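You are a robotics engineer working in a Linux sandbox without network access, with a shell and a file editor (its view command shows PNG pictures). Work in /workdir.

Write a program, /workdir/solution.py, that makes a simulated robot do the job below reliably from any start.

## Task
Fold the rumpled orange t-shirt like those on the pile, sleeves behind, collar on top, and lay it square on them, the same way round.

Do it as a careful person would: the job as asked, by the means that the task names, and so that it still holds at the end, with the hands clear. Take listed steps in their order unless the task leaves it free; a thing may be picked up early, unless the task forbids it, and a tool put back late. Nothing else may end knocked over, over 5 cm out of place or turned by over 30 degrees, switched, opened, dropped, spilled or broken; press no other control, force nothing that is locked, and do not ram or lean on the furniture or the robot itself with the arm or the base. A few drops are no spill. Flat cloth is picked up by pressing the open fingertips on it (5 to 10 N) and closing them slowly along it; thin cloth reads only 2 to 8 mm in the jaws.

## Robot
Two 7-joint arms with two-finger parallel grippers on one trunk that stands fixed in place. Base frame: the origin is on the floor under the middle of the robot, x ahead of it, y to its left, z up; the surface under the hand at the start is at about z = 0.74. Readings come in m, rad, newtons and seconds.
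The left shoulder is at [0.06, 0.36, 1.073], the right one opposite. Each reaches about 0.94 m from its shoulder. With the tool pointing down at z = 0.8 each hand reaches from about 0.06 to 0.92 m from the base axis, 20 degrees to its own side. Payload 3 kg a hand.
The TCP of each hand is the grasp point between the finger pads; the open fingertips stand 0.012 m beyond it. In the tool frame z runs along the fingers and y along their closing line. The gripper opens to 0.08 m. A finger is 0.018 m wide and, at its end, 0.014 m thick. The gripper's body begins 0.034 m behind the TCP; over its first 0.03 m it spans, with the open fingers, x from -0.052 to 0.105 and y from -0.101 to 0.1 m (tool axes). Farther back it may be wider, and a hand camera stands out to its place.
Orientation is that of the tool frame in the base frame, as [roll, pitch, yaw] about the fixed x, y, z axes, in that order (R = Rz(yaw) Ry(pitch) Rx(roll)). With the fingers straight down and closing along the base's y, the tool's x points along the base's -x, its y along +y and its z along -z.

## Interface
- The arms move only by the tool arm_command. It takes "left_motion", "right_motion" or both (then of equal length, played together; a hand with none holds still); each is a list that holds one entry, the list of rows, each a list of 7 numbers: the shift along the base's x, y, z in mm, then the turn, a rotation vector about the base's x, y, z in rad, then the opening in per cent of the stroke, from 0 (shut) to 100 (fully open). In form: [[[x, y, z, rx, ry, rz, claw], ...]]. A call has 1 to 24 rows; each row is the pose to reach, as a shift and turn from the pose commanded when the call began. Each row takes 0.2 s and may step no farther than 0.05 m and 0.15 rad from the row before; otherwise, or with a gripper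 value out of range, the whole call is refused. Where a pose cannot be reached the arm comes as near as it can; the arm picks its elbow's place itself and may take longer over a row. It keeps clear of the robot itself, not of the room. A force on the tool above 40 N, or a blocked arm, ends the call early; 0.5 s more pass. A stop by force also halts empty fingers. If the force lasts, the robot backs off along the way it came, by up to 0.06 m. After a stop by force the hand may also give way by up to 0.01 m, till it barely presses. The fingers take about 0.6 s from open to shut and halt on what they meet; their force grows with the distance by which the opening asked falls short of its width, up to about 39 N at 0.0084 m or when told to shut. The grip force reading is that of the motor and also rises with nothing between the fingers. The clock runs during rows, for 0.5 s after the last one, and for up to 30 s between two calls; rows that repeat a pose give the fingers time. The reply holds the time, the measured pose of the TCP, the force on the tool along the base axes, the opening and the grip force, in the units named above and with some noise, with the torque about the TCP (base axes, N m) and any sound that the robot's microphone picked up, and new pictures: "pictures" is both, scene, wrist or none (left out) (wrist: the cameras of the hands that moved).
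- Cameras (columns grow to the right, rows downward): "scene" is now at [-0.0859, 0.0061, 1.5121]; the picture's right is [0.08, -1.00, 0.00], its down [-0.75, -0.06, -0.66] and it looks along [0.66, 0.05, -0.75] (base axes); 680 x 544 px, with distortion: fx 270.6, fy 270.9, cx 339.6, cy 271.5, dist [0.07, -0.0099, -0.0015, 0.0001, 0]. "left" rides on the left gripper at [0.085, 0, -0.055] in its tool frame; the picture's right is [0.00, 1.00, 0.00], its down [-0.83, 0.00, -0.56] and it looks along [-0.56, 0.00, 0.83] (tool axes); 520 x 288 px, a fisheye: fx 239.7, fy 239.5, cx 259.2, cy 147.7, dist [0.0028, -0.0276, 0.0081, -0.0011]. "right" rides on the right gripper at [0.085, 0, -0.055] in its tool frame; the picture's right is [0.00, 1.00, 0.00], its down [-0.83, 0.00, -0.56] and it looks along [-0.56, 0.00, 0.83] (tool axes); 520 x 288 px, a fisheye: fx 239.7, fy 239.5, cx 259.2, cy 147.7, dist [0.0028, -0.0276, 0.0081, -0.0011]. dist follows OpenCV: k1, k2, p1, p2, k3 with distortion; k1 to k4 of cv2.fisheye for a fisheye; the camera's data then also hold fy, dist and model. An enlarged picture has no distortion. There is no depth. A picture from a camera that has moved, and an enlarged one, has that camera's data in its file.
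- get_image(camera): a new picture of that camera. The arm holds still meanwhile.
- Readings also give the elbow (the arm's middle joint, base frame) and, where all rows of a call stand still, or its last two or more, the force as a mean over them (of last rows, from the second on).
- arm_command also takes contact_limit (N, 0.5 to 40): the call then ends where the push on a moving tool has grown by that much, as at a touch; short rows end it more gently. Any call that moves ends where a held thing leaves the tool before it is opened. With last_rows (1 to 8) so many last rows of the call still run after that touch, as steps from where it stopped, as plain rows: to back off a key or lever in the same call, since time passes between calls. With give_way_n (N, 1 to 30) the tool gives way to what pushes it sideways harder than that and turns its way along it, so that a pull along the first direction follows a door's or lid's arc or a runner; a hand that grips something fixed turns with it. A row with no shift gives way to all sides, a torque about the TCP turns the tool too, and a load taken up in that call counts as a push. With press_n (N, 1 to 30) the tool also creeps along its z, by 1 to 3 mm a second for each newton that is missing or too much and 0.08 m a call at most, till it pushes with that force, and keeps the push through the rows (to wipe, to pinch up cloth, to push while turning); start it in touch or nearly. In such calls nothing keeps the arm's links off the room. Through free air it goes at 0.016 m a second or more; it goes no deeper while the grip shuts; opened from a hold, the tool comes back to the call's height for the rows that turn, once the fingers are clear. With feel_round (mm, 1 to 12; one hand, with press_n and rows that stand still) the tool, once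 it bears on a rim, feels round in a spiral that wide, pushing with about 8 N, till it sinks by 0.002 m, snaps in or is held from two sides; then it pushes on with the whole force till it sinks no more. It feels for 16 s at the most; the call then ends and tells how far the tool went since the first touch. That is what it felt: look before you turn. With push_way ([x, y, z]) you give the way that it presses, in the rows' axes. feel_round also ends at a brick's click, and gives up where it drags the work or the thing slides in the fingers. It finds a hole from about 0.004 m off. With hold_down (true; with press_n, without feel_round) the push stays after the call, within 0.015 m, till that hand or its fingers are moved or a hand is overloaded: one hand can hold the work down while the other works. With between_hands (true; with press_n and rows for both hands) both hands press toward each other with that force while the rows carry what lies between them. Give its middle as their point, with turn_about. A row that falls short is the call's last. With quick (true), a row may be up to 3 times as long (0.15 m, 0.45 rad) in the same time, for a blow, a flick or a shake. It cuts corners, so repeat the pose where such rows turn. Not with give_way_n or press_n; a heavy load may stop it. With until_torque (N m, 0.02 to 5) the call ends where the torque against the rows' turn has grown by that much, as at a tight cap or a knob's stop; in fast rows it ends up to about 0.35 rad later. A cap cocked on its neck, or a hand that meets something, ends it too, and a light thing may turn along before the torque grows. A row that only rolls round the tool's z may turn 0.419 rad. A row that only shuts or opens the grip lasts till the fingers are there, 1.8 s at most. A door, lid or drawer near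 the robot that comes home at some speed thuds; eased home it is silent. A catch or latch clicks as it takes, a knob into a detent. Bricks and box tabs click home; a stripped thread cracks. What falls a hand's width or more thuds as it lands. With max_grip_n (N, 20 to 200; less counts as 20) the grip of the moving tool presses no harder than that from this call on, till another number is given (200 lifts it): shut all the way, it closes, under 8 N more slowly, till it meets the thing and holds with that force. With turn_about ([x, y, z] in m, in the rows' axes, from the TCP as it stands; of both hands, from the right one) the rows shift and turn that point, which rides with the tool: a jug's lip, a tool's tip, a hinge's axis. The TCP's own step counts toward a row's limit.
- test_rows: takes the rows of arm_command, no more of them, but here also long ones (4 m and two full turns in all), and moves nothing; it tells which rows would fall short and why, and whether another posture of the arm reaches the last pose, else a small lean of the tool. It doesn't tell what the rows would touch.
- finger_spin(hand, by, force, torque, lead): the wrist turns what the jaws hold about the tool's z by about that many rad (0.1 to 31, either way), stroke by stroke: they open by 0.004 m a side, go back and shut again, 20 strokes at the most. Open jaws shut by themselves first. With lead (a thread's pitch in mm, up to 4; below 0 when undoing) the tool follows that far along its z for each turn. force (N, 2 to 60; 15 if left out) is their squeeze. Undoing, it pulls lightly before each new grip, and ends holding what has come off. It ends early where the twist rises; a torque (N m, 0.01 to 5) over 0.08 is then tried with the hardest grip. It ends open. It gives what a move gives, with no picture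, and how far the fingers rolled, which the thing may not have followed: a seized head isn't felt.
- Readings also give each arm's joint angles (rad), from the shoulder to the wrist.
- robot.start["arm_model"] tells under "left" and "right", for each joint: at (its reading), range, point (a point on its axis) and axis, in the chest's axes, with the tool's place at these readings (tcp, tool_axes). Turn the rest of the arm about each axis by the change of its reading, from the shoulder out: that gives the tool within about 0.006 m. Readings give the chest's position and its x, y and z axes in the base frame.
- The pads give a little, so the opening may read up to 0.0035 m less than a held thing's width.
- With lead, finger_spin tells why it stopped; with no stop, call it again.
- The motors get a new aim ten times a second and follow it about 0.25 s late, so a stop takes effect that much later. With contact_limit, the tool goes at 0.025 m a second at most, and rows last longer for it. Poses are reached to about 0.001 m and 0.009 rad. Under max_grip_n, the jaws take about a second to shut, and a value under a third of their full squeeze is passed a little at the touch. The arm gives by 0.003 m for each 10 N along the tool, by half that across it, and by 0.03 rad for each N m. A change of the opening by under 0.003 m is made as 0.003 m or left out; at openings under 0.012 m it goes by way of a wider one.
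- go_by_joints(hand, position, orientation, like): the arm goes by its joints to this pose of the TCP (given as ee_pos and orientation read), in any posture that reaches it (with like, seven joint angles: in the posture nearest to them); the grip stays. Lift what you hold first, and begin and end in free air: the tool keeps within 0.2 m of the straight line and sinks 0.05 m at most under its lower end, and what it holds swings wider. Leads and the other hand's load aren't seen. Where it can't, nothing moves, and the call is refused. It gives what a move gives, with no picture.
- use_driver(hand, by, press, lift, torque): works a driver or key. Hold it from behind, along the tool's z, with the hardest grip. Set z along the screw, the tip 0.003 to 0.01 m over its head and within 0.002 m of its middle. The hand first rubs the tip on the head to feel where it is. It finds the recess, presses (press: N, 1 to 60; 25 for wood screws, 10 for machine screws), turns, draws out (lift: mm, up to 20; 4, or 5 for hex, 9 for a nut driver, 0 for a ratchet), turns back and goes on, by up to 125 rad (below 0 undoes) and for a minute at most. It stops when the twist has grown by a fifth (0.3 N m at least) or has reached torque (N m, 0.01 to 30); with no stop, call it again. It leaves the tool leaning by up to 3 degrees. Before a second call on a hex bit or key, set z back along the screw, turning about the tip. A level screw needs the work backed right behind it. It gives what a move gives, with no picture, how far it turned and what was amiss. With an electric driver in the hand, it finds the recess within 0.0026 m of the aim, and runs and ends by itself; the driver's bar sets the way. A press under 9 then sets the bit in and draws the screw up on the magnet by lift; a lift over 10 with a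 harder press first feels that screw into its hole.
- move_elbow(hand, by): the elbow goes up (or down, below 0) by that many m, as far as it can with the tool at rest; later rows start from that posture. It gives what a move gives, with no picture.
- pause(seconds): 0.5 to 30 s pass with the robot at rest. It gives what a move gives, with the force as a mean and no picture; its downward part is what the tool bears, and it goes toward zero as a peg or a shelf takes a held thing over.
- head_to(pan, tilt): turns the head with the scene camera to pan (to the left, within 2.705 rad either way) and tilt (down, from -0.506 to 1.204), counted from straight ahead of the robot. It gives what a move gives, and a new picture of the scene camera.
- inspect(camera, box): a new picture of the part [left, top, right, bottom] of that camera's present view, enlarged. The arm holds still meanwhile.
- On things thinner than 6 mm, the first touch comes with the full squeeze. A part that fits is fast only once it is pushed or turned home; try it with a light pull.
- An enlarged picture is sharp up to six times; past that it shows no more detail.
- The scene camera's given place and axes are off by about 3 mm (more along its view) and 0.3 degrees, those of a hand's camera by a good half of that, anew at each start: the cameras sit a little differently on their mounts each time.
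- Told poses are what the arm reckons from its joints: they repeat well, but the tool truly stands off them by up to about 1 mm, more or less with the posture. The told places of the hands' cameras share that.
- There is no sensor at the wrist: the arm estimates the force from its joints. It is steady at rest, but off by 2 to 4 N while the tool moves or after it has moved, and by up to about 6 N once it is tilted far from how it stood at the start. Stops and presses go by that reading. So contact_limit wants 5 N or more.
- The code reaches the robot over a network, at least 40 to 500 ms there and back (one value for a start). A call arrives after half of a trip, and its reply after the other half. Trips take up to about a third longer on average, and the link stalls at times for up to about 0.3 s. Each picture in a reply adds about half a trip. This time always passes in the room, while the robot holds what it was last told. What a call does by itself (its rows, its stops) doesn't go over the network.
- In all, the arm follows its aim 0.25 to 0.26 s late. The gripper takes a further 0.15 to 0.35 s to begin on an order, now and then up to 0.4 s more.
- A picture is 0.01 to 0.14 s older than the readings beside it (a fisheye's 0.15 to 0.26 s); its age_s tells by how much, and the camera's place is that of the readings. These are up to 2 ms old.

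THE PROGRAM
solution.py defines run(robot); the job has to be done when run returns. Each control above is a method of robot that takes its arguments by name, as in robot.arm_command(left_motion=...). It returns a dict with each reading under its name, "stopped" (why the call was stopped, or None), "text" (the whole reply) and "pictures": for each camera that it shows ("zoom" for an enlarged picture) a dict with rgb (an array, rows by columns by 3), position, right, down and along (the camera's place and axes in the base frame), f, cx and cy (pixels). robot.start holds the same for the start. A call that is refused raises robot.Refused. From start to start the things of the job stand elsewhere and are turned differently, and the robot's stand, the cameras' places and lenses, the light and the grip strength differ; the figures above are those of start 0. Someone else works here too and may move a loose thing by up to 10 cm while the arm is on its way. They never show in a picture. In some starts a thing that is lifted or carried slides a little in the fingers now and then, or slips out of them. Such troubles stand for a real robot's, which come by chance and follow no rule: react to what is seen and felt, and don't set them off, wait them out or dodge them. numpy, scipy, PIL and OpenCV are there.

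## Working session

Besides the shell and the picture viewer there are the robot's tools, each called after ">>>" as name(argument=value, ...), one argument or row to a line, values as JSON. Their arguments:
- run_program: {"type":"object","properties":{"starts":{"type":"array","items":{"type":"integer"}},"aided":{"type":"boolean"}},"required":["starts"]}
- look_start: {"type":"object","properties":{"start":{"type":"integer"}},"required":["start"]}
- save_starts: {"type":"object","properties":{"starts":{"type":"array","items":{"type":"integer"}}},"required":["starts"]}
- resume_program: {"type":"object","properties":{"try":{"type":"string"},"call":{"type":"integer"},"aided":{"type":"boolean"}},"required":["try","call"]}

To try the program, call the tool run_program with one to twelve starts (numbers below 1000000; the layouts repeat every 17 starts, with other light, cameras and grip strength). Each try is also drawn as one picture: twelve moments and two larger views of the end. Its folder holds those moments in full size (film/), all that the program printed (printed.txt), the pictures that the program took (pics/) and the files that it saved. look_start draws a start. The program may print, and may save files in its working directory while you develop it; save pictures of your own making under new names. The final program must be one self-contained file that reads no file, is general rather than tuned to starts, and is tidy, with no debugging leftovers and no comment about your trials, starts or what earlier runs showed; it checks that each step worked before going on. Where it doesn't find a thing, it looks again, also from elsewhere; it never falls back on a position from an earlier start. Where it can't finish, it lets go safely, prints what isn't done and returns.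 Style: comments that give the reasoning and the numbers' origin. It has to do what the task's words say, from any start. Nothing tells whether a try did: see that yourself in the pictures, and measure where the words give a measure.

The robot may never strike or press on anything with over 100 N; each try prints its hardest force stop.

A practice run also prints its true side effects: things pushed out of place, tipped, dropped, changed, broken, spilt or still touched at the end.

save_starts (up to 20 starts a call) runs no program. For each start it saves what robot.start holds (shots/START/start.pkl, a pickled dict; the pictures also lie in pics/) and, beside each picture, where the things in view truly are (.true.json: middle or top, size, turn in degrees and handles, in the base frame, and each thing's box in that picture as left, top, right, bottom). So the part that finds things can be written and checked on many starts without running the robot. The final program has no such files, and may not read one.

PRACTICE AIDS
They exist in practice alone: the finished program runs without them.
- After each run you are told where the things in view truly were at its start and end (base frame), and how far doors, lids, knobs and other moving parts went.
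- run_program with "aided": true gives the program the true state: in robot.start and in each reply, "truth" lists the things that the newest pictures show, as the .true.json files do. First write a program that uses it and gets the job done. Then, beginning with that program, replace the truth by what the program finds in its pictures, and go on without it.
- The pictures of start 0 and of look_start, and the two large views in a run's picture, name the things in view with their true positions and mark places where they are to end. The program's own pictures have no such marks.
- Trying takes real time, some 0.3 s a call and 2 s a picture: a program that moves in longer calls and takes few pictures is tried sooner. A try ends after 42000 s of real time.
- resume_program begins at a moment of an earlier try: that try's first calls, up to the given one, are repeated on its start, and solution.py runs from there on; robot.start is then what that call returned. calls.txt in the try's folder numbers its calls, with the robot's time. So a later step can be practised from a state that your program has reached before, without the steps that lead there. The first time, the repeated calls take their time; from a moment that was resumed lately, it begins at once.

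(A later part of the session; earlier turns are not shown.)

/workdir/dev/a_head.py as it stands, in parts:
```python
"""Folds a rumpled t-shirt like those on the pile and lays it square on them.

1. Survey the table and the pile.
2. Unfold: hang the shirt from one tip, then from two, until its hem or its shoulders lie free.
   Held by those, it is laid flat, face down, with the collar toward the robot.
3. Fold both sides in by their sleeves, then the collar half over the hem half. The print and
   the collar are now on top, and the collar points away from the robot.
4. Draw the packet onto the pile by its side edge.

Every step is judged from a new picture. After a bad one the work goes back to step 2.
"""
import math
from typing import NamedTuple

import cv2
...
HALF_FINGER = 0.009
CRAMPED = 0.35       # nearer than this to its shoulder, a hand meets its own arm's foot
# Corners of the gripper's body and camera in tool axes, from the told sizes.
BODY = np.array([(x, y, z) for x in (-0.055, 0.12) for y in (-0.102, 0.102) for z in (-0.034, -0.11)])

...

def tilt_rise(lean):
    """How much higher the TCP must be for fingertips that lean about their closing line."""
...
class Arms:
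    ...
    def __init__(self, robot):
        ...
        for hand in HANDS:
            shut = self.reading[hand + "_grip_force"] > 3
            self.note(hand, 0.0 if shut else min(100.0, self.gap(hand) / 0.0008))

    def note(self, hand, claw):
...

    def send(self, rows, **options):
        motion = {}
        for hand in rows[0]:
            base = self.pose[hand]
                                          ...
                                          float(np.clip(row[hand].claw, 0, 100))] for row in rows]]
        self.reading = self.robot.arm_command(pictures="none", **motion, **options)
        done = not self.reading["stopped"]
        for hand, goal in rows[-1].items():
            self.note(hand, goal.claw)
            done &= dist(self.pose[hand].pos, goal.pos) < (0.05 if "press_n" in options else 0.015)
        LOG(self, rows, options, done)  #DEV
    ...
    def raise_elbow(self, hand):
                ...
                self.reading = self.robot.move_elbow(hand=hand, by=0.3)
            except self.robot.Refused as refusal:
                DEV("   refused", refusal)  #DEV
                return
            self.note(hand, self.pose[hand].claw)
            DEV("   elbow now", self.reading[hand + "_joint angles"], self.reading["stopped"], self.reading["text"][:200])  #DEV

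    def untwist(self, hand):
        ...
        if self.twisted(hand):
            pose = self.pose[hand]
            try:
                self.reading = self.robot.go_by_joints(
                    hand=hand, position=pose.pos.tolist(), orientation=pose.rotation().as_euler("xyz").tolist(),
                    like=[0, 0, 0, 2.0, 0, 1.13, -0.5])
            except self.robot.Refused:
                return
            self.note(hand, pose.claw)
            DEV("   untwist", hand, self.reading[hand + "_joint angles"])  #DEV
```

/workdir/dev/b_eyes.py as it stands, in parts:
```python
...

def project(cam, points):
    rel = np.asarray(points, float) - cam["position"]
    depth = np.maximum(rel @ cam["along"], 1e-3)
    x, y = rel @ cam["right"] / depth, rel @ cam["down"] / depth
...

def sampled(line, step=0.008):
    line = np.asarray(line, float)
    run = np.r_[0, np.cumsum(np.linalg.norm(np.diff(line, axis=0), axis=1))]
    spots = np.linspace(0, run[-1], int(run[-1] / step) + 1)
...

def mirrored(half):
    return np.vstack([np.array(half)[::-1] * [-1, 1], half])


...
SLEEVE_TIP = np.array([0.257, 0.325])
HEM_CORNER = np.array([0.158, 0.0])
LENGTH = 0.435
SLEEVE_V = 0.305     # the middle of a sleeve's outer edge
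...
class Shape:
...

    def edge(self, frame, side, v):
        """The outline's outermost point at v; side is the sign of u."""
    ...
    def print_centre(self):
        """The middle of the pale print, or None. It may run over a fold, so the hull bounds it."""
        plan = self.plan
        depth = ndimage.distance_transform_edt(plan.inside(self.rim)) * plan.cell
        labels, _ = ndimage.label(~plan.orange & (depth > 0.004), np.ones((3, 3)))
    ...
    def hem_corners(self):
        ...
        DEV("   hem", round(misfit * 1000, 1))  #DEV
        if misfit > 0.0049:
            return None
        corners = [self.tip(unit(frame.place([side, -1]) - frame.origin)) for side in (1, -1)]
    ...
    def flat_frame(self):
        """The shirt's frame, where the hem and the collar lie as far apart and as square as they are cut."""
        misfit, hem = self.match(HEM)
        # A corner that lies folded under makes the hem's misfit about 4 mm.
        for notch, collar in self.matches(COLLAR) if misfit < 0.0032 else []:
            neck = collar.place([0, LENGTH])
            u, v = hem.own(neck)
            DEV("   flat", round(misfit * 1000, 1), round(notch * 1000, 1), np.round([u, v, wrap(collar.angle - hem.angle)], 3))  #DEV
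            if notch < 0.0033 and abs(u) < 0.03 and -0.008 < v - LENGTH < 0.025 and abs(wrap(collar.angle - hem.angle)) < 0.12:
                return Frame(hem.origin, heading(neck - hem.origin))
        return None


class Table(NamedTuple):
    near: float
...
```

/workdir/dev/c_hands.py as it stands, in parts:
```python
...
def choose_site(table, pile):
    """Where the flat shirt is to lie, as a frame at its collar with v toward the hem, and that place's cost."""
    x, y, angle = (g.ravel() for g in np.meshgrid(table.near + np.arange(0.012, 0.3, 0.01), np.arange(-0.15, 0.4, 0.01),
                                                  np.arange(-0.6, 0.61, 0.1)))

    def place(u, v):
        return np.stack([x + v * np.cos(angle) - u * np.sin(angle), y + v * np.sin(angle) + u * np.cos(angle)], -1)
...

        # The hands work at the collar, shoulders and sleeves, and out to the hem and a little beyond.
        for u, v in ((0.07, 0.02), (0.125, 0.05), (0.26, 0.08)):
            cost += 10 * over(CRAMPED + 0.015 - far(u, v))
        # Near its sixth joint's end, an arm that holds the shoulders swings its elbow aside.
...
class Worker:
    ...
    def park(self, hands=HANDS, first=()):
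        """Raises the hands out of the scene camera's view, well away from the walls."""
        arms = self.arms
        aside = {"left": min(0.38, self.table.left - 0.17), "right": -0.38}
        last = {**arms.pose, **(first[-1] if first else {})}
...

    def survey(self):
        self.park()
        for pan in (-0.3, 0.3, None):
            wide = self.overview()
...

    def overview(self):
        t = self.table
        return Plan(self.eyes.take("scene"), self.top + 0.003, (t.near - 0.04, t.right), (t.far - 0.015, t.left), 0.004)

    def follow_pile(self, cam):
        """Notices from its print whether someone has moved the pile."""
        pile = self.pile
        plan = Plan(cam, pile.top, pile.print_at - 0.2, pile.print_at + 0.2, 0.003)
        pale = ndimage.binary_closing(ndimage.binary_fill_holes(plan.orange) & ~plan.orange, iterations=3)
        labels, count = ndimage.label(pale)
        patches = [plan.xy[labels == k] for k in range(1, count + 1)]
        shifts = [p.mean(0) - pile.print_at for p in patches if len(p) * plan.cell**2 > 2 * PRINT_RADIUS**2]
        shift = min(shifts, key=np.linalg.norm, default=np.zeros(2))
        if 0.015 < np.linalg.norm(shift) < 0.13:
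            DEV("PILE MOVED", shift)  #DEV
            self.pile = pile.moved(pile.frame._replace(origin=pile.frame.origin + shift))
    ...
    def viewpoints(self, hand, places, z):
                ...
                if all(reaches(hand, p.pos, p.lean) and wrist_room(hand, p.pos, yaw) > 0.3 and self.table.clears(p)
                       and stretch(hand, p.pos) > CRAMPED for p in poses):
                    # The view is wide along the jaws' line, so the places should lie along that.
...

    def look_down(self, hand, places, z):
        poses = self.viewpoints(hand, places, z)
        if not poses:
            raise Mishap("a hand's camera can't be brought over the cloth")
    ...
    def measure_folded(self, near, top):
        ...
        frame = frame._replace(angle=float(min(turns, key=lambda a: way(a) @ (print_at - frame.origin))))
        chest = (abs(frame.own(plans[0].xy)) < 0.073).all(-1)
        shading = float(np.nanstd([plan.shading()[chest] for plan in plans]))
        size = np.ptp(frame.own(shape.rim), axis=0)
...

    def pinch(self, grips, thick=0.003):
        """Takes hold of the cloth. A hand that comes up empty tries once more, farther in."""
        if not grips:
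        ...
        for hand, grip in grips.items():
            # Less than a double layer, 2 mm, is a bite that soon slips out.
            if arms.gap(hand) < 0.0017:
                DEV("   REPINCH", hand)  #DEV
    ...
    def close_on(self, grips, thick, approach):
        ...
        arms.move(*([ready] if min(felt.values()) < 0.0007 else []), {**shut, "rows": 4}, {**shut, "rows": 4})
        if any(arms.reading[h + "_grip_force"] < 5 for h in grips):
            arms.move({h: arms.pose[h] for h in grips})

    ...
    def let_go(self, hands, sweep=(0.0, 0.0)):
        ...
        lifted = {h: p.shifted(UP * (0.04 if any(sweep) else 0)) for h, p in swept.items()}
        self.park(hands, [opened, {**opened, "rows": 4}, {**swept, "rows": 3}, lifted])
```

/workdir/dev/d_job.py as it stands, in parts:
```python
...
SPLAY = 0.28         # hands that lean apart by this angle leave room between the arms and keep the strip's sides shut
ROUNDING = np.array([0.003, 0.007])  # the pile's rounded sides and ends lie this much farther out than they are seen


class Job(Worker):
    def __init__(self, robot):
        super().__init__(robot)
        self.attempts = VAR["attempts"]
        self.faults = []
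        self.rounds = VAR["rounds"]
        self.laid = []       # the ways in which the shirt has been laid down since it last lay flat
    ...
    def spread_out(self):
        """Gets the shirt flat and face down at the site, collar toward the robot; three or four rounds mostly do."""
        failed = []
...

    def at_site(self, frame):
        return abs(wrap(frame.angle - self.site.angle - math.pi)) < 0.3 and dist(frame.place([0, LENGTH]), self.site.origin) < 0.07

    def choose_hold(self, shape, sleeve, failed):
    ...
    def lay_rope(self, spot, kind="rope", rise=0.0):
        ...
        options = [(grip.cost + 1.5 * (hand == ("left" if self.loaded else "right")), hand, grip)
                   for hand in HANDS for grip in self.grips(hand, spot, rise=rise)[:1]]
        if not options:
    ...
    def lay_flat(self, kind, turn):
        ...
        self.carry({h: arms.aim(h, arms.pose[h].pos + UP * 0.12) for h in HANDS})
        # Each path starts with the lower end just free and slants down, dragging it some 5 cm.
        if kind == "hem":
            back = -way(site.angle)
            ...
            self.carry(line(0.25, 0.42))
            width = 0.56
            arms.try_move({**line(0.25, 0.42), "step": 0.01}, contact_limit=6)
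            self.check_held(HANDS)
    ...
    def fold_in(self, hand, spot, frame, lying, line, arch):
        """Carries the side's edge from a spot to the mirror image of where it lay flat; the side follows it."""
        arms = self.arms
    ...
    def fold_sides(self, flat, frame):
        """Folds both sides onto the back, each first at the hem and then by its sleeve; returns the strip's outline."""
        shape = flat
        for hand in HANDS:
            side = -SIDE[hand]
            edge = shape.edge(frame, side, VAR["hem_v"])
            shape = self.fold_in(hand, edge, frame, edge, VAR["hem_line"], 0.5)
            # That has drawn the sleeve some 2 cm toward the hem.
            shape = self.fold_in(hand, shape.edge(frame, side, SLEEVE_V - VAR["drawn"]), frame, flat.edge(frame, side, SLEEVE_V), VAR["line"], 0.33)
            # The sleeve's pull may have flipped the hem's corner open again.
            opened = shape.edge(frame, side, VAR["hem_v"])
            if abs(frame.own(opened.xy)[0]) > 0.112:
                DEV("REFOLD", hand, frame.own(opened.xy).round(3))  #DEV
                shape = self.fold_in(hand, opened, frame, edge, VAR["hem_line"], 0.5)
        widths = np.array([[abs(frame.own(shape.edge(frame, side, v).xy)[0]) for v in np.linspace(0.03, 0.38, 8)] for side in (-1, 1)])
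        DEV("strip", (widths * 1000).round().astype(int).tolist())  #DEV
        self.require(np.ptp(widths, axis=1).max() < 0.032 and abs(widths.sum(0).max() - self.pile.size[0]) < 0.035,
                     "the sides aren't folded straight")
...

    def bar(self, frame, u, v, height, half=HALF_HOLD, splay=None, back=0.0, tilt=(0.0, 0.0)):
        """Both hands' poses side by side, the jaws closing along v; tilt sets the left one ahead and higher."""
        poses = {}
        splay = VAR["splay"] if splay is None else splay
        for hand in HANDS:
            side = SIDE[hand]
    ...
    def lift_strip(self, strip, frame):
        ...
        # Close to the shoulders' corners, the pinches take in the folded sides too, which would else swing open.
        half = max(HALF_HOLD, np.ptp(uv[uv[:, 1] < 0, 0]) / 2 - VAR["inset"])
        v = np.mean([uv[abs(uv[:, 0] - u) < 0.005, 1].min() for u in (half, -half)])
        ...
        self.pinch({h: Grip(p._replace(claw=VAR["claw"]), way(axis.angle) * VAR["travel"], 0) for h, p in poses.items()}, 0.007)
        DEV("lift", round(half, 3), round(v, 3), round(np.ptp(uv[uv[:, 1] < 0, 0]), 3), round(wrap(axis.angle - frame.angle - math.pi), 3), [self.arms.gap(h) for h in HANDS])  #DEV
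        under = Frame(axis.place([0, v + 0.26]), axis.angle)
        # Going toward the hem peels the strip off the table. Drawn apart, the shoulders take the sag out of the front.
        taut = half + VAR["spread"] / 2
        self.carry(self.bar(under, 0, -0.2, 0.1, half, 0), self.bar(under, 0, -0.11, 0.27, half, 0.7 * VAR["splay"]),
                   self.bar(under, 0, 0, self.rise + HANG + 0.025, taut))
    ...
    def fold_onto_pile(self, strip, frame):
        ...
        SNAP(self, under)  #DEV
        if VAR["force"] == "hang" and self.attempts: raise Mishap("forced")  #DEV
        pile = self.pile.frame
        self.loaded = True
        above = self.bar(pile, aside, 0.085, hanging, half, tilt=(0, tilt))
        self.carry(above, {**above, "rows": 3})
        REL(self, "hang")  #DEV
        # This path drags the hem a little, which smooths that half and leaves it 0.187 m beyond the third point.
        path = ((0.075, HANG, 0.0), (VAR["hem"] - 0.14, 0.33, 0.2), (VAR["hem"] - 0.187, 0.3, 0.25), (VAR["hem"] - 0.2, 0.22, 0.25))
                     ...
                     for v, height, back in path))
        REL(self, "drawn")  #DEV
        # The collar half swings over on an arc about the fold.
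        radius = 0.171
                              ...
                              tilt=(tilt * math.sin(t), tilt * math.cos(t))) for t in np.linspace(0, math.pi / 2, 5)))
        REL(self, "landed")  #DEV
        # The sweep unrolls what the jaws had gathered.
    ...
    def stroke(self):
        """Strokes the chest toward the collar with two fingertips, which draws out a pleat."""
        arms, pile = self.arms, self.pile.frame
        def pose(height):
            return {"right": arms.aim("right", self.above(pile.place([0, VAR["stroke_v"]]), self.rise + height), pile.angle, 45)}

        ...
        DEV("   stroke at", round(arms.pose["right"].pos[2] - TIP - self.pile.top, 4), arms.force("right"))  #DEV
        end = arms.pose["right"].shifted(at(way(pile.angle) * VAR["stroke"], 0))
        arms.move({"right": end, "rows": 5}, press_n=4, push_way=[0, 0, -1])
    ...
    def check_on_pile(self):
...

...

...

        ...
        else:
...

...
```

```bash
cd /workdir/dev; python3 - <<'E'
def patch(f, pairs):
    s=open(f).read()
    for a,b in pairs:
        assert s.count(a)==1,(f,a,s.count(a))
        s=s.replace(a,b)
    open(f,'w').write(s)
s=open('a_head.py').read()
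patch('a_head.py',[(s[:s.index('import math')],'''"""Folds a rumpled t-shirt like those on the pile and lays it square on them.

1. Survey the table and the pile.
2. Unfold: hang the shirt from one tip, then from two, until its hem lies free. Held by the
   hem, it is laid flat, face down, with the collar toward the robot.
3. Fold both sides, sleeves and all, onto the back.
4. Lift that strip by its shoulders, draw its hem half out on the pile and lay the collar half
   over it. That takes both hands, so the pile is slid within their reach, and back at the end.
5. Measure the shirt against the pile, and stroke out a pleat.

Every step is judged from a new picture or from the jaws' gap. After a bad one the work goes
back to step 2.
"""
'''),
('''CRAMPED = 0.35       # nearer than this to its shoulder, a hand meets its own arm's foot
''','''CRAMPED = 0.35       # nearer than this to its shoulder, a hand meets its own arm's foot
PARKED_Y = 0.38      # a hand waits this far to its side, about ahead of its shoulder
'''),
('''def tilt_rise(lean):''','''def clear_of_parked(hand, pos):
    """Whether a hand that works alone keeps two half widths of a gripper, 0.23 m, from the parked one."""
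    return SIDE[hand] * pos[1] > 0.23 - PARKED_Y


def tilt_rise(lean):'''),
('''            shut = self.reading[hand + "_grip_force"] > 3
            self.note(hand, 0.0 if shut else min(100.0, self.gap(hand) / 0.0008))
''','''            self.note(hand, 100.0)
'''),
('''        self.reading = self.robot.arm_command(pictures="none", **motion, **options)
''','''        try:
            self.reading = self.robot.arm_command(pictures="none", **motion, **options)
        except self.robot.Refused as refusal:
            raise Mishap(refusal) from refusal
'''),
('''    def send(self, rows, **options):
''','''    def send(self, rows, **options):
        """Plays rows of poses in one call; tells whether the hands got to the last. A press may go 5 cm deeper."""
'''),
('''            except self.robot.Refused as refusal:
                DEV("   refused", refusal)  #DEV
                return
''','''            except self.robot.Refused:
                return
'''),
('''            pose = self.pose[hand]
            try:
''','''            pose = self.pose[hand]
            try:
                # These joint angles are those of an upright arm with its hand parked.
'''),
('''            DEV("   elbow now", self.reading[hand + "_joint angles"], self.reading["stopped"], self.reading["text"][:200])  #DEV
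''',''),
])
s=open('b_eyes.py').read()
patch('b_eyes.py',[(s[s.index('        misfit, hem = self.match(HEM)'):s.index('class Table(')],'''        misfit, hem = self.match(HEM)
        notch, collar = self.refine(COLLAR, np.r_[hem.place(COLLAR.line.mean(0)), hem.angle])
        neck = collar.place([0, LENGTH])
        u, v = hem.own(neck)
        DEV("   flat", round(misfit * 1000, 1), round(notch * 1000, 1), np.round([u, v, wrap(collar.angle - hem.angle)], 3))  #DEV
        # A corner that lies folded under makes the hem's misfit about 4 mm; a pleat makes the shirt 1 cm shorter or more.
        whole = misfit < 0.0032 and notch < 0.005 and -0.008 < v - LENGTH < 0.025
        square = abs(u) < 0.03 and abs(wrap(collar.angle - hem.angle)) < 0.12
        return Frame(hem.origin, heading(neck - hem.origin)) if whole and square else None


'''),
('''        if misfit > 0.0049:
''','''        # From about 5 mm on, the straight edge of a fold fits as well as the hem does.
        if misfit > 0.0049:
'''),
('''    def edge(self, frame, side, v):''','''    def edge(self, frame, side, v):'''),
('''        plan = self.plan
        depth =''','''        plan = self.plan
        depth ='''),
('''HEM_CORNER = np.array([0.158, 0.0])
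''','''HEM_CORNER = np.array([0.158, 0.0])
'''),
('''def project(cam, points):
''','''def project(cam, points):
    """The pixels of points in the base frame, by OpenCV's two lens models."""
'''),
('''def sampled(line, step=0.008):
''','''def sampled(line, step=0.008):
    """Evenly spaced points along a line."""
'''),
('''def mirrored(half):
''','''def mirrored(half):
    """Points on one side of the shirt, with their twins on the other."""
'''),
])
patch('c_hands.py',[
('''    """Where the flat shirt is to lie, as a frame at its collar with v toward the hem, and that place's cost."""
''','''    """Where the flat shirt is to lie, as a frame at its collar with v toward the hem, and that place's cost.

    A metre short of what must hold costs 10; a metre short of what is only comfortable costs 3 or less.
    """
'''),
('''        # The hands work at the collar, shoulders and sleeves, and out to the hem and a little beyond.
''','''        # The hands work at the collar, shoulders and sleeves, and out to the hem and a little beyond.
        # They reach 0.76 m upright and 0.89 m leaning.
'''),
('''aside = {"left": min(0.38, self.table.left - 0.17), "right": -0.38}''','''aside = {"left": min(PARKED_Y, self.table.left - 0.17), "right": -PARKED_Y}'''),
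('''        """Raises the hands out of the scene camera's view, well away from the walls."""''',
 '''        """After the stages `first`, raises the hands out of the scene camera's view, well away from the walls."""'''),
('''    def survey(self):
''','''    def survey(self):
        """Finds the table and the pile: a patch with a print whose outline fills its rectangle."""
'''),
('''    def overview(self):
        t = self.table
        return Plan(self.eyes.take("scene"), self.top + 0.003, (t.near - 0.04, t.right), (t.far - 0.015, t.left), 0.004)
''','''    def overview(self):
        """A coarse plan of the whole table, with no cloth left hanging from an open hand."""
        t, cam = self.table, self.eyes.take("scene")
        for hand, pose in list(self.arms.pose.items()):
            # Just under a parked hand, the camera sees past the table's far edge; hanging cloth fills half of that patch.
            under = Plan(cam, pose.pos[2] - 0.04, pose.pos[:2] - 0.04, pose.pos[:2] + 0.04, 0.004)
            if pose.claw > 0 and under.orange.mean() > 0.25:
                DEV("HOOKED", hand, under.orange.mean())  #DEV
                self.shed(hand)
                cam = self.eyes.take("scene")
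        return Plan(cam, self.top + 0.003, (t.near - 0.04, t.right), (t.far - 0.015, t.left), 0.004)
'''),
('''        if 0.015 < np.linalg.norm(shift) < 0.13:
''','''        # Less than 15 mm is the picture's error, and nobody moves a thing by much over 10 cm.
        if 0.015 < np.linalg.norm(shift) < 0.13:
'''),
('''                       and stretch(hand, p.pos) > CRAMPED for p in poses):''','''                       and stretch(hand, p.pos) > CRAMPED and clear_of_parked(hand, p.pos) for p in poses):'''),
('''    def look_down(self, hand, places, z):
''','''    def look_down(self, hand, places, z):
        """Pictures of a hand's camera from over each place."""
'''),
('''        chest = (abs(frame.own(plans[0].xy)) < 0.073).all(-1)
''','''        # The chest is what lies 2 cm or more within the sides.
        chest = (abs(frame.own(plans[0].xy)) < 0.073).all(-1)
'''),
('''    def pinch(self, grips, thick=0.003):
        """Takes hold of the cloth. A hand that comes up empty tries once more, farther in."""''',
'''    def pinch(self, grips, thick=0.003, least=0.0017):
        """Takes hold of cloth that lies about so thick. A hand with less than `least` in its jaws tries once more, farther in."""'''),
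('''            # Less than a double layer, 2 mm, is a bite that soon slips out.
            if arms.gap(hand) < 0.0017:''','''            # A double layer reads about 2 mm; less is a bite that soon slips out.
            if arms.gap(hand) < least:'''),
('''        if any(arms.reading[h + "_grip_force"] < 5 for h in grips):
''','''        # The fingers may begin late.
        if any(arms.reading[h + "_grip_force"] < 5 for h in grips):
'''),
('''        self.park(hands, [opened, {**opened, "rows": 4}, {**swept, "rows": 3}, lifted])
''','''        self.park(hands, [opened, {**opened, "rows": 4}, {**swept, "rows": 3}, lifted])

    def shed(self, hand):
        """Frees a finger whose inward bend has caught the shirt's neck.

        The open hand leans over the bare middle of the table, and rolls each finger uppermost in turn.
        """
        pos = self.above((max(0.55, self.table.near + 0.25), 0.05), 0.3)
        out = outward(hand, pos)
        poses = [self.arms.aim(hand, pos, heading(out) + roll, 100, out * 0.7) for roll in (math.pi / 2, -math.pi / 2)]
        self.arms.move(*({hand: pose, "rows": 4} for pose in poses for _ in range(2)))
        self.park([hand])
'''),
])
s=open('d_job.py').read()
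patch('d_job.py',[
('''ROUNDING = np.array([0.003, 0.007])  # the pile's rounded sides and ends lie this much farther out than they are seen
''','''ROUNDING = np.array([0.003, 0.007])  # the pile's rounded sides and ends lie this much farther out than they are seen
HEM_HOLD = 0.045     # pinched this far up from the hem, a side still takes its corner along
HANG_V = 0.085       # where over the pile the strip first hangs: 2 cm within the collar's end, so that the hem stays hidden
ATTEMPTS = 4         # so often the shirt is folded at the most
ROUNDS = 45          # and so often in all it is picked up to be spread out
'''),
('''class Job(Worker):
''','''class Job(Worker):
    """Unfolding, folding and laying on the pile."""

'''),
('VAR["attempts"]','ATTEMPTS'),('VAR["rounds"]','ROUNDS'),
('''collar toward the robot; three or four rounds mostly do."""''','''collar toward the robot; returns its outline and frame."""'''),
('''    def at_site(self, frame):
''','''    def at_site(self, frame):
        """Whether the shirt lies near enough to the site for the hands to reach all its folds."""
'''),
('''                   for hand in HANDS for grip in self.grips(hand, spot, rise=rise)[:1]]''',
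 '''                   for hand in HANDS if clear_of_parked(hand, spot.xy) for grip in self.grips(hand, spot, rise=rise)[:1]]'''),
('''        # Each path starts with the lower end just free and slants down, dragging it some 5 cm.
        if kind == "hem":''','''        # Each path starts with the lower end just free and slants down, dragging it some 5 cm.
        if kind == "hem":'''),
('''            width = 0.56
''','''            # The hands draw apart till the cloth is taut; no two of its tips are farther apart than this.
            width = 0.56
'''),
('''        """Carries the side's edge from a spot to the mirror image of where it lay flat; the side follows it."""''',
 '''        """Carries the side's edge on an arch from a spot to the mirror image, about u = line, of where it lay flat."""'''),
('''        shape = flat
        for hand in HANDS:''','''        shape = flat
        # The folds go where the pile's sides are; at the hem 3 mm farther in, so that it hides under the collar half.
        line = self.pile.size[0] / 2 + 0.001
        hem_line = line - 0.004
        for hand in HANDS:'''),
('''            edge = shape.edge(frame, side, VAR["hem_v"])
            shape = self.fold_in(hand, edge, frame, edge, VAR["hem_line"], 0.5)
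            # That has drawn the sleeve some 2 cm toward the hem.
            shape = self.fold_in(hand, shape.edge(frame, side, SLEEVE_V - VAR["drawn"]), frame, flat.edge(frame, side, SLEEVE_V), VAR["line"], 0.33)
            # The sleeve's pull may have flipped the hem's corner open again.
            opened = shape.edge(frame, side, VAR["hem_v"])
            if abs(frame.own(opened.xy)[0]) > 0.112:''','''            edge = shape.edge(frame, side, HEM_HOLD)
            shape = self.fold_in(hand, edge, frame, edge, hem_line, 0.5)
            # That has drawn the sleeve some 2 cm toward the hem. A flat arch keeps it from lifting the body.
            sleeve = shape.edge(frame, side, SLEEVE_V - 0.022)
            shape = self.fold_in(hand, sleeve, frame, flat.edge(frame, side, SLEEVE_V), line, 0.33)
            # The sleeve's pull may have flipped the hem's corner open again.
            opened = shape.edge(frame, side, HEM_HOLD)
            if abs(frame.own(opened.xy)[0]) > line + 0.02:'''),
('''opened, frame, edge, VAR["hem_line"], 0.5)''','''opened, frame, edge, hem_line, 0.5)'''),
('''        widths = np.array([[abs(frame.own(shape.edge(frame, side, v).xy)[0]) for v in np.linspace(0.03, 0.38, 8)] for side in (-1, 1)])
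''','''        widths = np.array([[abs(frame.own(shape.edge(frame, side, v).xy)[0]) for v in np.linspace(0.03, 0.38, 8)]
                           for side in (-1, 1)])
'''),
('''        self.require(np.ptp(widths, axis=1).max() < 0.032''','''        # The limits are 1 cm over the 2.5 cm allowed, since the last fold gathers the shoulders by that much.
        self.require(np.ptp(widths, axis=1).max() < 0.032'''),
('''half=HALF_HOLD, splay=None, back=0.0, tilt=(0.0, 0.0)):
        """Both hands' poses side by side, the jaws closing along v; tilt sets the left one ahead and higher."""
        poses = {}
        splay = VAR["splay"] if splay is None else splay
''','''half, splay=SPLAY, back=0.0, tilt=(0.0, 0.0)):
        """Both hands' poses side by side, the jaws closing along v.

        back tips the fingers toward the robot; tilt sets the left hand ahead and higher.
        """
        poses = {}
'''),
(s[s.index('        half = max(HALF_HOLD, np.ptp(uv'):s.index('        DEV("lift"')],'''        half = max(HALF_HOLD, np.ptp(uv[uv[:, 1] < 0, 0]) / 2 - 0.022)
        across = axis._replace(angle=axis.angle + math.pi / 2)
        v = np.mean([axis.own(strip.edge(across, 1, u).xy)[1] for u in (half, -half)])
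        # Jaws 42 mm open, the outer fingertip just off the edge, take a bite deep enough for all layers.
        poses = self.bar(axis, 0, v + 0.019, 0, half, 0)
        self.pinch({h: Grip(p._replace(claw=52), way(axis.angle) * 0.67, 0) for h, p in poses.items()}, 0.007, 0.0021)
'''),
('''half + VAR["spread"] / 2''','half + 0.01'),('0.7 * VAR["splay"]','0.7 * SPLAY'),
('''        if VAR["force"] == "hang" and self.attempts: raise Mishap("forced")  #DEV
''',''),
('''self.bar(pile, aside, 0.085, hanging''','''self.bar(pile, aside, HANG_V, hanging'''),
(s[s.index('        # This path drags the hem a little'):s.index('        REL(self, "drawn")')],'''        # Going down toward the pile's near end drags the hem a little, which smooths that half. Each point is
        # (v from the hanging place, height, lean back); the hem comes to lie 0.187 m beyond the third.
        path = ((-0.01, HANG, 0.0), (-0.138, 0.33, 0.2), (-0.185, 0.3, 0.25), (-0.198, 0.22, 0.25))
        self.carry(*({**self.bar(pile, aside * height / HANG, HANG_V + v, self.rise + height, half, back=back, tilt=(0, tilt)),
                      "step": 0.03} for v, height, back in path))
'''),
(s[s.index('        # The collar half swings over'):s.index('        REL(self, "landed")')],'''        # The collar half swings over on an arc about the fold, and the hands land a bite short of the pile's end.
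        # They come 1 cm nearer to each other on the way, so that the sides tuck in, and tip back with the cloth.
        radius, land = 0.171, 0.068
        arc = zip(np.linspace(0, math.pi / 2, 5), (0, 0.01, 0.01, 0.01, 0.005))
        self.carry(*(self.bar(pile, 0, land - radius * (1 - math.sin(t)), self.rise + 0.022 + 0.15 * math.cos(t), half - slack,
                              back=0.25 + 0.2 * math.sin(t), tilt=(tilt * math.sin(t), tilt * math.cos(t))) for t, slack in arc))
'''),
('''        """Strokes the chest toward the collar with two fingertips, which draws out a pleat."""''',
 '''        """Strokes the chest toward the collar with two fingertips, from between the print and the collar.

        That draws out a pleat. 4 N and 18 mm move the upper layer alone.
        """'''),
('VAR["stroke_v"]','0.025'),('VAR["stroke"]','0.018'),
('''            self.park()  #DEV
            c = pile.frame.origin; KEEP("endraw", cam=self.eyes.enlarged(0.79, c - 0.16, c + 0.16).cam)  #DEV
''',''),
('''            # Pleats and a rolled collar shade the chest 1.6 to 2.3 times as strongly as the pile's; smooth cloth up to 1.4 times.
''','''            # A pleat or a rolled collar shades the chest about twice as strongly as the pile's; smooth cloth up to 1.4 times.
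'''),
('''        if VAR["force"] == "laid" and self.attempts: raise Mishap("forced")  #DEV
''',''),
('''            far = stretch("left", frame.place([HALF_HOLD, 0.085]))''','''            far = stretch("left", frame.place([HALF_HOLD, HANG_V]))'''),
('''            total += 0.3 * over(abs(frame.angle - 0.15) - 0.43)
            total += 5 * over(VAR["near"] - stretch''','''            # With the pile turned far, one hand would stand behind the other.
            total += 0.3 * over(abs(frame.angle - 0.15) - 0.43)
            # Raised over the near end, the right hand may come 6 cm nearer to its shoulder than at the table.
            total += 5 * over(CRAMPED - 0.06 - stretch'''),
('''total += 5 * over(0.33 - stretch("right", pose.pos))''','''total += 5 * over(CRAMPED - 0.02 - stretch("right", pose.pos))'''),
('''        options = [(0.0, 0.0)] + [(length, bend) for length in np.arange(0.06, 0.41, 0.02) for bend in np.arange(-4.5, 4.6, 0.5)]
''','''        # Pushed from its side, the pile follows arcs down to a radius of 0.22 m.
        options = [(0.0, 0.0)] + [(length, bend) for length in np.arange(0.06, 0.41, 0.02) for bend in np.arange(-4.5, 4.6, 0.5)]
'''),
('''    def return_pile(self):
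''','''    def return_pile(self):
        """Slides the pile home; a second, straight push makes up for what the first fell short."""
'''),
('VAR["take_u"]','0.04'),
('''        if VAR["force"] == "strip" and self.attempts: raise Mishap("forced")  #DEV
''',''),
('''    def do(self):
''','''    def do(self):
        """Makes attempts until one ends without a mishap."""
'''),
('''                DEV("RESTART", mishap)  #DEV
                self.recover()
                if self.attempts == 0:
                    raise
''','''                DEV("RESTART", mishap)  #DEV
                self.recover()
                if self.attempts == 0:
                    raise
                print("Starting anew:", mishap)
'''),
(s[s.index('VAR = {}'):s.index('def REL(')],''),
(s[s.index('def VARY('):s.index('    job = Job(robot)')],'def run(robot):\n'),
('''    if VAR.get("wrist"):  #DEV
        for h in HANDS: KEEP("wraw", cam=job.eyes.take(h))  #DEV
''',''),
])
E
cat > build.sh <<'E'
#!/bin/bash
# build.sh [extra.py]: with logging;  build.sh final: the clean file
cd /workdir/dev
if [ "$1" = final ]; then
  (cat a_head.py; echo; cat b_eyes.py; echo; cat c_hands.py; echo; cat d_job.py) | grep -v '#DEV$' | python3 -c "
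import sys,re
print(re.sub(r'\n{4,}','\n\n\n',sys.stdin.read()).rstrip())" > ../solution.py
else
  cat a_head.py log.py b_eyes.py c_hands.py d_job.py "$@" > ../solution.py
fi
E
./build.sh final; grep -n "VAR\|DEV\|KEEP\|_truth\|REL\|SNAP" ../solution.py; python3 -m pyflakes ../solution.py 2>&1 | head; wc ../solution.py; awk 'length>130{print FNR": "length}' ../solution.py; tail -50 ../solution.py
```

```text
python3.13: No module named pyflakes
 1450  9370 73878 ../solution.py
1021: 131
1088: 139
1155: 131
1288: 133
1309: 141
        self.measure_pile()

    # ------------------------------------------------------------ the whole job

    def require(self, good, fault):
        """A fault starts the job anew; in the last attempt it is only noted."""
        if not good:
            if self.attempts > 0:
                raise Mishap(fault)
            self.faults.append(fault)

    def attempt(self):
        if self.site is None:
            self.survey()
        if self.loaded:
            self.take_off_pile()
        shape, frame = self.spread_out()
        strip = self.fold_sides(shape, frame)
        self.fetch_pile(strip)
        self.fold_onto_pile(strip, frame)
        self.check_on_pile()

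    def do(self):
        """Makes attempts until one ends without a mishap."""
        while True:
            self.attempts -= 1
            try:
                return self.attempt()
            except Mishap as mishap:
                self.recover()
                if self.attempts == 0:
                    raise
                print("Starting anew:", mishap)


def run(robot):
    job = Job(robot)
    try:
        job.do()
    except (Mishap, GiveUp) as reason:
        print("Not done:", reason)
        job.free_hands()
    try:
        if job.home is not None:
            job.return_pile()
    except Mishap as reason:
        print("Not done: the pile may not be back in its place:", reason)
        job.free_hands()
    for fault in job.faults:
        print("Not done neatly:", fault)
```

```bash
cd /workdir/dev; python3 - <<'E'
s=open('d_job.py').read()
a='That draws out a pleat. 4 N and 18 mm move the upper layer alone.'
assert a in s
s=s.replace(a,'That draws out a pleat. The push is half that of a pinch, and the stroke as long as the cloth in a pleat.')
open('d_job.py','w').write(s)
E
./build.sh; (time python3 fake2.py 0 4 6) 2>&1 | tail -60; grep -n " 512.7 s" ../runs/038_start90/calls.txt
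```

```text
===== 0
  stage rope 48.0
  stage diag 69.9
  stage nohem 91.1
  stage flat 111.8
  stage hem1 126.1
  stage side1 140.2
  stage hem2 154.9
  stage side2 169.6
  slid Frame(origin=array([ 0.47898793, -0.34809684]), angle=0.5586473071242866)
  stage placed 219.5
Starting anew: the shirt doesn't lie square on the pile
  stage placed 250.0
Not done: the shirt isn't on the table
  slid Frame(origin=array([ 0.51854778, -0.41155904]), angle=0.5586473071242857)
===== 4
  stage rope 47.1
  stage diag 69.2
  stage nohem 90.6
  stage flat 136.4
  stage hem1 159.8
  stage side1 182.1
  stage hem2 210.4
  stage side2 238.7
  stage packet 267.4
  stage placed 289.6
Not done: the shirt isn't on the table
===== 6
  slid Frame(origin=array([ 0.43725323, -0.36931728]), angle=-0.1578883015444923)
  stage rope 63.2
  stage diag 84.6
  stage nohem 106.0
  stage flat 127.1
  stage hem1 141.4
  stage side1 155.3
  stage hem2 170.2
  stage side2 185.3
  slid Frame(origin=array([ 0.4640711 , -0.20083465]), angle=-0.1578883015444923)
  stage placed 226.7
  stage placed 237.8
Starting anew: a side of the strip has swung open
Not done: the shirt isn't on the table

real	0m15.008s
user	0m14.496s
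sys	0m0.604s
227:227 512.7 s arm_command
```

```bash
cd /tmp/fk; grep -E "^(HOLD|MISHAP|FLAT|   flat|   hem|   sleeve|RESTART|FAULT|NOT DONE|   !!|HOOKED|plans|ROPE)" full4.txt | cut -c1-150 | head -50; grep -c HOOKED full0.txt full6.txt
```

```text
plans [(0.307, [0.45, 0.02], -0.0), (0.377, [0.45, 0.02], -0.0), (0.381, [0.45, 0.02], -0.0), (0.385, [0.45, 0.02], -0.0)]
   flat 26.2 46.2 [ 0.007  0.427 -0.91 ]
   hem 26.2
HOLD rope 0  
ROPE left [0.802 0.048] [-1.  0.]
   flat 21.2 45.7 [ 0.057  0.407 -0.531]
   sleeve 4.9
   hem 21.2
HOLD ends 0.0  
   flat 13.2 10.5 [ 0.07   0.032 -0.407]
   sleeve 0.4
   hem 13.2
HOLD sleeves -0.5  sleeve
   flat 0.5 3.6 [ 0.004  0.383 -0.   ]
   sleeve 3.4
   hem 0.5
HOLD rope 0  
MISHAP the cloth's tip is out of reach
   flat 0.5 3.6 [ 0.004  0.383 -0.   ]
   sleeve 3.4
   hem 0.5
HOLD rope 0  
MISHAP the cloth's tip is out of reach
   flat 0.5 3.6 [ 0.004  0.383 -0.   ]
   sleeve 3.4
   hem 0.5
HOLD rope 0  
ROPE left [0.583 0.272] [ 0.3  -0.95]
   flat 1.6 43.3 [0.    0.435 0.   ]
   sleeve 3.0
   hem 1.6
HOLD hem 0.28  
   flat 1.6 43.3 [0.    0.435 0.   ]
   sleeve 3.0
   hem 1.6
HOLD hem 0.28  
   flat 13.3 53.1 [0.042 0.435 0.326]
   sleeve 2.9
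   hem 13.3
HOLD rope 0  
ROPE right [ 0.622 -0.211] [-0.89 -0.45]
   flat 13.3 53.1 [0.042 0.435 0.326]
   sleeve 2.9
   hem 13.3
HOLD rope 0  
ROPE right [ 0.622 -0.211] [-0.89 -0.45]
   flat 14.9 49.8 [ 0.168  0.383 -0.688]
   sleeve 2.8
   hem 14.9
HOLD rope 0  
full0.txt:0
full6.txt:0
```

```bash
cd /workdir/dev; cat > x7.py <<'E'


def run(robot):
    job = Job(robot)
    for h in HANDS:
        job.arms.note(h, 45)
    for _ in range(2):
        job.overview()
    job.eyes.take("right")
    print(open('full.txt').read())
E
./build.sh x7.py; python3 -c "import ast;ast.parse(open('../solution.py').read())"; ls ../runs | tail -2
```

```text
038_start98
038_start99
```

>>> resume_program(
  try="038_start90",
  call=227,
  aided=true,
)

```text
start 90: the program ran to its end; ended at 536 s after 11 calls; force stops 0; side effects: none; picture: runs/039_start90/film.png
truly, at the start (base frame, m): orange t-shirt middle [0.55, -0.072, 0.768], its own corners (two of the hem, then the upper outer ends) [[0.52, -0.131, 0.742], [0.611, -0.119, 0.742], [0.644, -0.095, 0.741], [0.461, -0.1, 0.741]], the middle of its top edge [0.589, 0.022, 0.742], 20% lying open; folded orange t-shirt middle [0.585, -0.509, 0.771], turned -113.0 degrees; folded orange t-shirt middle [0.583, -0.501, 0.75], turned -115.0 degrees
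truly, at the end (base frame, m): orange t-shirt middle [0.575, 0.062, 0.768], its own corners (two of the hem, then the upper outer ends) [[0.553, -0.057, 0.748], [0.51, 0.026, 0.745], [0.678, 0.076, 0.751], [0.57, 0.129, 0.741]], the middle of its top edge [0.64, 0.054, 0.793], 22% lying open; folded orange t-shirt middle [0.588, -0.512, 0.771], turned -114.0 degrees; folded orange t-shirt middle [0.585, -0.507, 0.75], turned -116.0 degrees
HOOKED right 0.6833333333333333
[6473s t=519.9] 24 rows   | r [0.5496, 0.0505, 1.051] err=1 yaw=1.99 lean=0.70 F=[2.9, 1.3, -0.4] gap=0.0779 g=0.1 q=[0.6, 0.1, 0.0, 2.3, -0.0, 0.0, -1.3]
      T [[0.572, -0.174, 0.749], [0.499, -0.119, 0.747], [0.577, 0.063, 0.854], [0.468, 0.063, 0.753]] [0.514, 0.014, 0.979] 0.21 1.038
[6599s t=526.2] 24 rows   | r [0.5502, 0.0496, 1.0527] err=1 yaw=-0.87 lean=0.70 F=[1.3, 1.5, 2.4] gap=0.0778 g=0.0 q=[1.2, 0.1, -0.4, 2.3, 0.3, 0.1, 1.3]
      T [[0.553, -0.057, 0.748], [0.51, 0.026, 0.745], [0.678, 0.076, 0.751], [0.57, 0.129, 0.741]] [0.64, 0.054, 0.793] 0.22 0.825
[6601s t=527.1] 1 rows   | r [0.5502, 0.0494, 1.0516] err=1 yaw=-0.87 lean=0.70 F=[0.9, 2.5, 1.1] gap=0.0778 g=0.0 q=[1.2, 0.1, -0.4, 2.3, 0.3, 0.1, 1.3]
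      T [[0.553, -0.057, 0.748], [0.51, 0.026, 0.745], [0.678, 0.076, 0.751], [0.57, 0.129, 0.741]] [0.64, 0.054, 0.793] 0.22 0.825
[6609s t=531.0] 16 rows   | r [0.5498, -0.3805, 1.1007] err=1 yaw=0.50 lean=0.00 F=[0.1, 1.8, -0.3] gap=0.0358 g=0.1 q=[1.0, -0.4, -1.0, 2.2, -0.3, 1.2, -0.3]
      T [[0.553, -0.057, 0.748], [0.51, 0.026, 0.745], [0.678, 0.076, 0.751], [0.57, 0.129, 0.741]] [0.64, 0.054, 0.793] 0.22 0.825
   elbow right [1.005, -0.356, -0.958, 2.203, -0.314, 1.162, -0.302]
   untwist right [-0.009, -0.195, -0.031, 2.213, -0.003, 1.119, -0.541]
```

View /workdir/runs/039_start90/film.png

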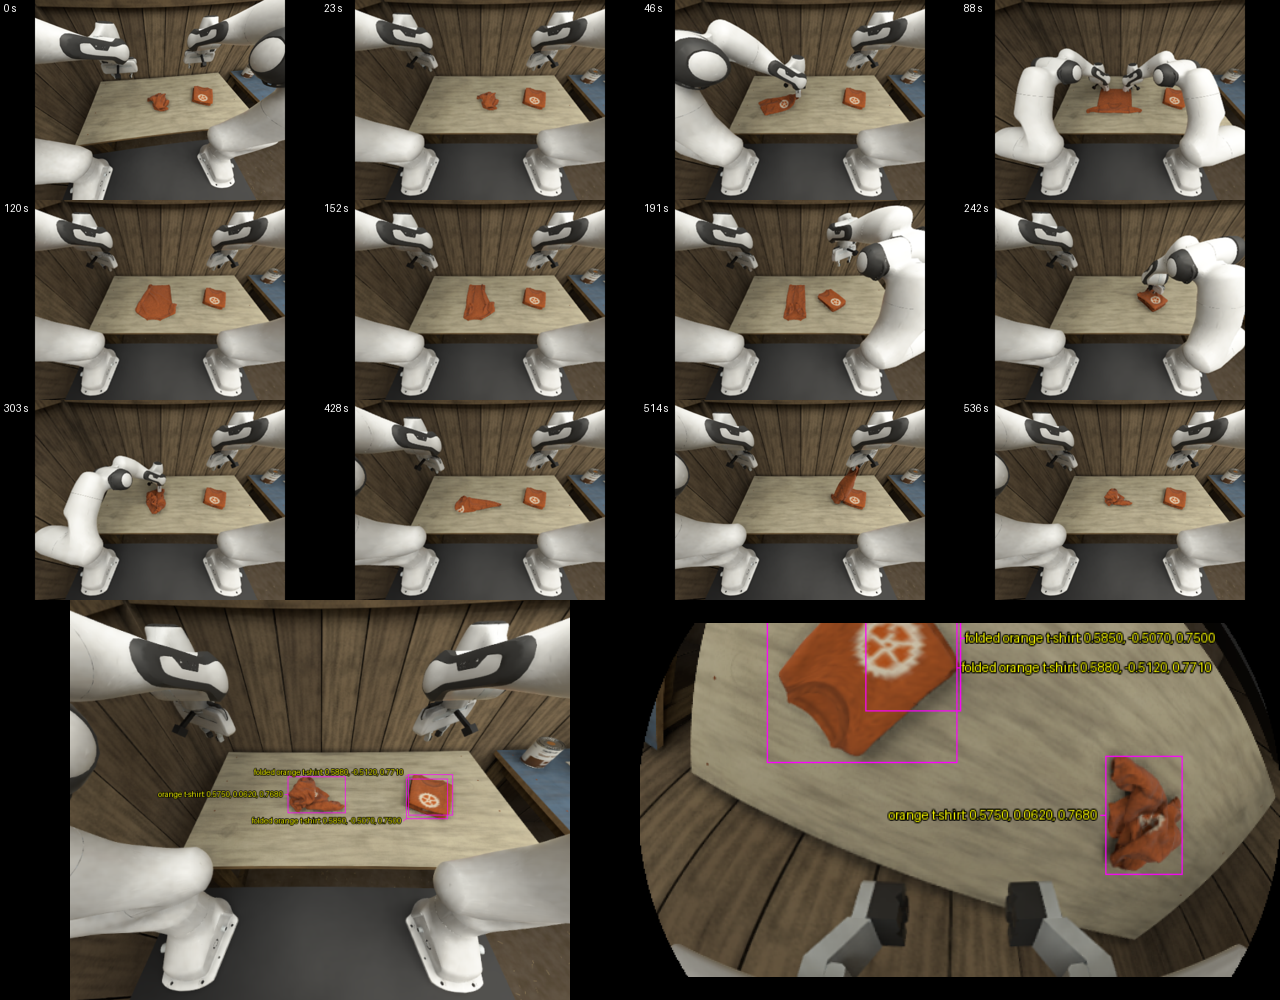

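```bash
cd /workdir/dev; ./build.sh final; grep -n "class Job" ../solution.py; sed -n '/^# -* the job/,/def fold_in/p' ../solution.py | head -60; awk 'length>130{print FNR": "$0}' ../solution.py
```

```text
967:class Job(Worker):
# ---------------------------------------------------------------- the job

BITE = 0.034         # cloth that a pinch gathers from the edge: the 16 mm inset and half of the opening
HANG = 0.392         # the strip's length under the fingertips: the shirt's at the shoulders, less most of a bite
HALF_HOLD = 0.074    # half of the least distance at which two upright hands clear each other
SPLAY = 0.28         # hands that lean apart by this angle leave room between the arms and keep the strip's sides shut
ROUNDING = np.array([0.003, 0.007])  # the pile's rounded sides and ends lie this much farther out than they are seen
HEM_HOLD = 0.045     # pinched this far up from the hem, a side still takes its corner along
HANG_V = 0.085       # where over the pile the strip first hangs: 2 cm within the collar's end, so that the hem stays hidden
ATTEMPTS = 4         # so often the shirt is folded at the most
ROUNDS = 45          # and so often in all it is picked up to be spread out


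class Job(Worker):
    """Unfolding, folding and laying on the pile."""

    def __init__(self, robot):
        super().__init__(robot)
        self.attempts = ATTEMPTS
        self.faults = []
        self.rounds = ROUNDS
        self.laid = []       # the ways in which the shirt has been laid down since it last lay flat
        self.loaded = False  # whether the shirt may lie on the pile

    @property
    def rise(self):
        """The pile's height over the table."""
        return self.pile.top - self.top

    # ------------------------------------------------------------ unfolding

    def spread_out(self):
        """Gets the shirt flat and face down at the site, collar toward the robot; returns its outline and frame."""
        failed = []
        while self.rounds > 0:
            shape = self.look()
            room = self.make_room(shape)
            flat = shape.flat_frame()
            in_place = room and flat is not None and self.at_site(flat)
            if in_place and shape.print_centre() is None:
                self.laid = []
                return shape, flat
            self.rounds -= 1
            # In an untouched heap, folds mimic a sleeve's outline.
            sleeve = shape.sleeve() if self.laid else None
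            kind, grips, turn = self.choose_hold(shape, sleeve, failed) if room and not in_place else ("rope", None, 0)
            count = len(self.laid)
            try:
                if grips:
                    self.pinch(grips, 0.004 if kind == "hem" else 0.008)
                    self.lay_flat(kind, turn)
                elif in_place and not failed:
                    # It lies face up. The wearer's left must come to the right hand, where a rope's held end goes.
                    self.lay_rope(shape.edge(flat, -1, SLEEVE_V), "sleeve rope")
                elif sleeve and "rope" not in failed:
                    self.lay_rope(sleeve[0], "sleeve rope")
                else:
                    # What hung lowest is a true tip of the shirt. After failures, another side is tried.
                    free_end = self.site.angle + (math.pi / 2 if self.laid[-1:] == ["rope"] else 0)
                    self.lay_rope(self.true_tip(shape, way(free_end + 2.0 * (failed.count("rope") // 2))))
1021:         return abs(wrap(frame.angle - self.site.angle - math.pi)) < 0.3 and dist(frame.place([0, LENGTH]), self.site.origin) < 0.07
1088:         line = site.place([(u, 0.15) for u in np.arange(0.28, -0.24, -0.02)] if across else [(0, v) for v in np.arange(0.44, 0.05, -0.02)])
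1155:         arc = [self.above(start + (end - start) * (1 - math.cos(t)) / 2, 0.003 + 0.003 * t + arch * dist(start, end) * math.sin(t))
1288:             # A stroke moves the print about 1 cm toward the collar, so a shirt that lies far that way is stroked only if it must be.
1309:         return Pose(self.above(xy, 0.003 + height + tilt_rise(lean)), frame.angle + math.pi / 2, side * normal(way(frame.angle)) * lean, 100)
```

```bash
cd /workdir/dev; python3 - <<'E'
s=open('d_job.py').read()
for a,b in [
('''        return abs(wrap(frame.angle - self.site.angle - math.pi)) < 0.3 and dist(frame.place([0, LENGTH]), self.site.origin) < 0.07
''','''        turn = wrap(frame.angle - self.site.angle - math.pi)
        return abs(turn) < 0.3 and dist(frame.place([0, LENGTH]), self.site.origin) < 0.07
'''),
('''        line = site.place([(u, 0.15) for u in np.arange(0.28, -0.24, -0.02)] if across else [(0, v) for v in np.arange(0.44, 0.05, -0.02)])
''','''        line = site.place([(u, 0.15) for u in np.arange(0.28, -0.24, -0.02)] if across
                          else [(0, v) for v in np.arange(0.44, 0.05, -0.02)])
'''),
('''        arc = [self.above(start + (end - start) * (1 - math.cos(t)) / 2, 0.003 + 0.003 * t + arch * dist(start, end) * math.sin(t))
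''','''        crown = arch * dist(start, end)
        arc = [self.above(start + (end - start) * (1 - math.cos(t)) / 2, 0.003 + 0.003 * t + crown * math.sin(t))
'''),
('''            # A stroke moves the print about 1 cm toward the collar, so a shirt that lies far that way is stroked only if it must be.
''','''            # A stroke moves the print about 1 cm toward the collar; a shirt that lies far that way is stroked only at need.
'''),
('''        return Pose(self.above(xy, 0.003 + height + tilt_rise(lean)), frame.angle + math.pi / 2, side * normal(way(frame.angle)) * lean, 100)
''','''        pos = self.above(xy, 0.003 + height + tilt_rise(lean))
        return Pose(pos, frame.angle + math.pi / 2, side * normal(way(frame.angle)) * lean, 100)
''')]:
    assert s.count(a)==1,a
    s=s.replace(a,b)
open('d_job.py','w').write(s)
E
./build.sh final; grep -n "VAR\|DEV\|KEEP\|_truth\|REL\|SNAP\|open(" ../solution.py; python3 fake2.py 0 6 2>&1 | tail -32; mkdir -p old/v40; cp a_head.py b_eyes.py c_hands.py d_job.py ../solution.py old/v40/; md5sum ../solution.py
```

```text
===== 0
  stage rope 48.0
  stage diag 69.9
  stage nohem 91.1
  stage flat 111.8
  stage hem1 126.1
  stage side1 140.2
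  stage hem2 154.9
  stage side2 169.6
  slid Frame(origin=array([ 0.47898793, -0.34809684]), angle=0.5586473071242866)
  stage placed 219.5
Starting anew: the shirt doesn't lie square on the pile
  stage placed 250.0
Not done: the shirt isn't on the table
  slid Frame(origin=array([ 0.51854778, -0.41155904]), angle=0.5586473071242857)
===== 6
  slid Frame(origin=array([ 0.43725323, -0.36931728]), angle=-0.1578883015444923)
  stage rope 63.2
  stage diag 84.6
  stage nohem 106.0
  stage flat 127.1
  stage hem1 141.4
  stage side1 155.3
  stage hem2 170.2
  stage side2 185.3
  slid Frame(origin=array([ 0.4640711 , -0.20083465]), angle=-0.1578883015444923)
  stage placed 226.7
  stage placed 237.8
Starting anew: a side of the strip has swung open
Not done: the shirt isn't on the table
b442dccff80c7aab57feb9dde317410b  ../solution.py
```

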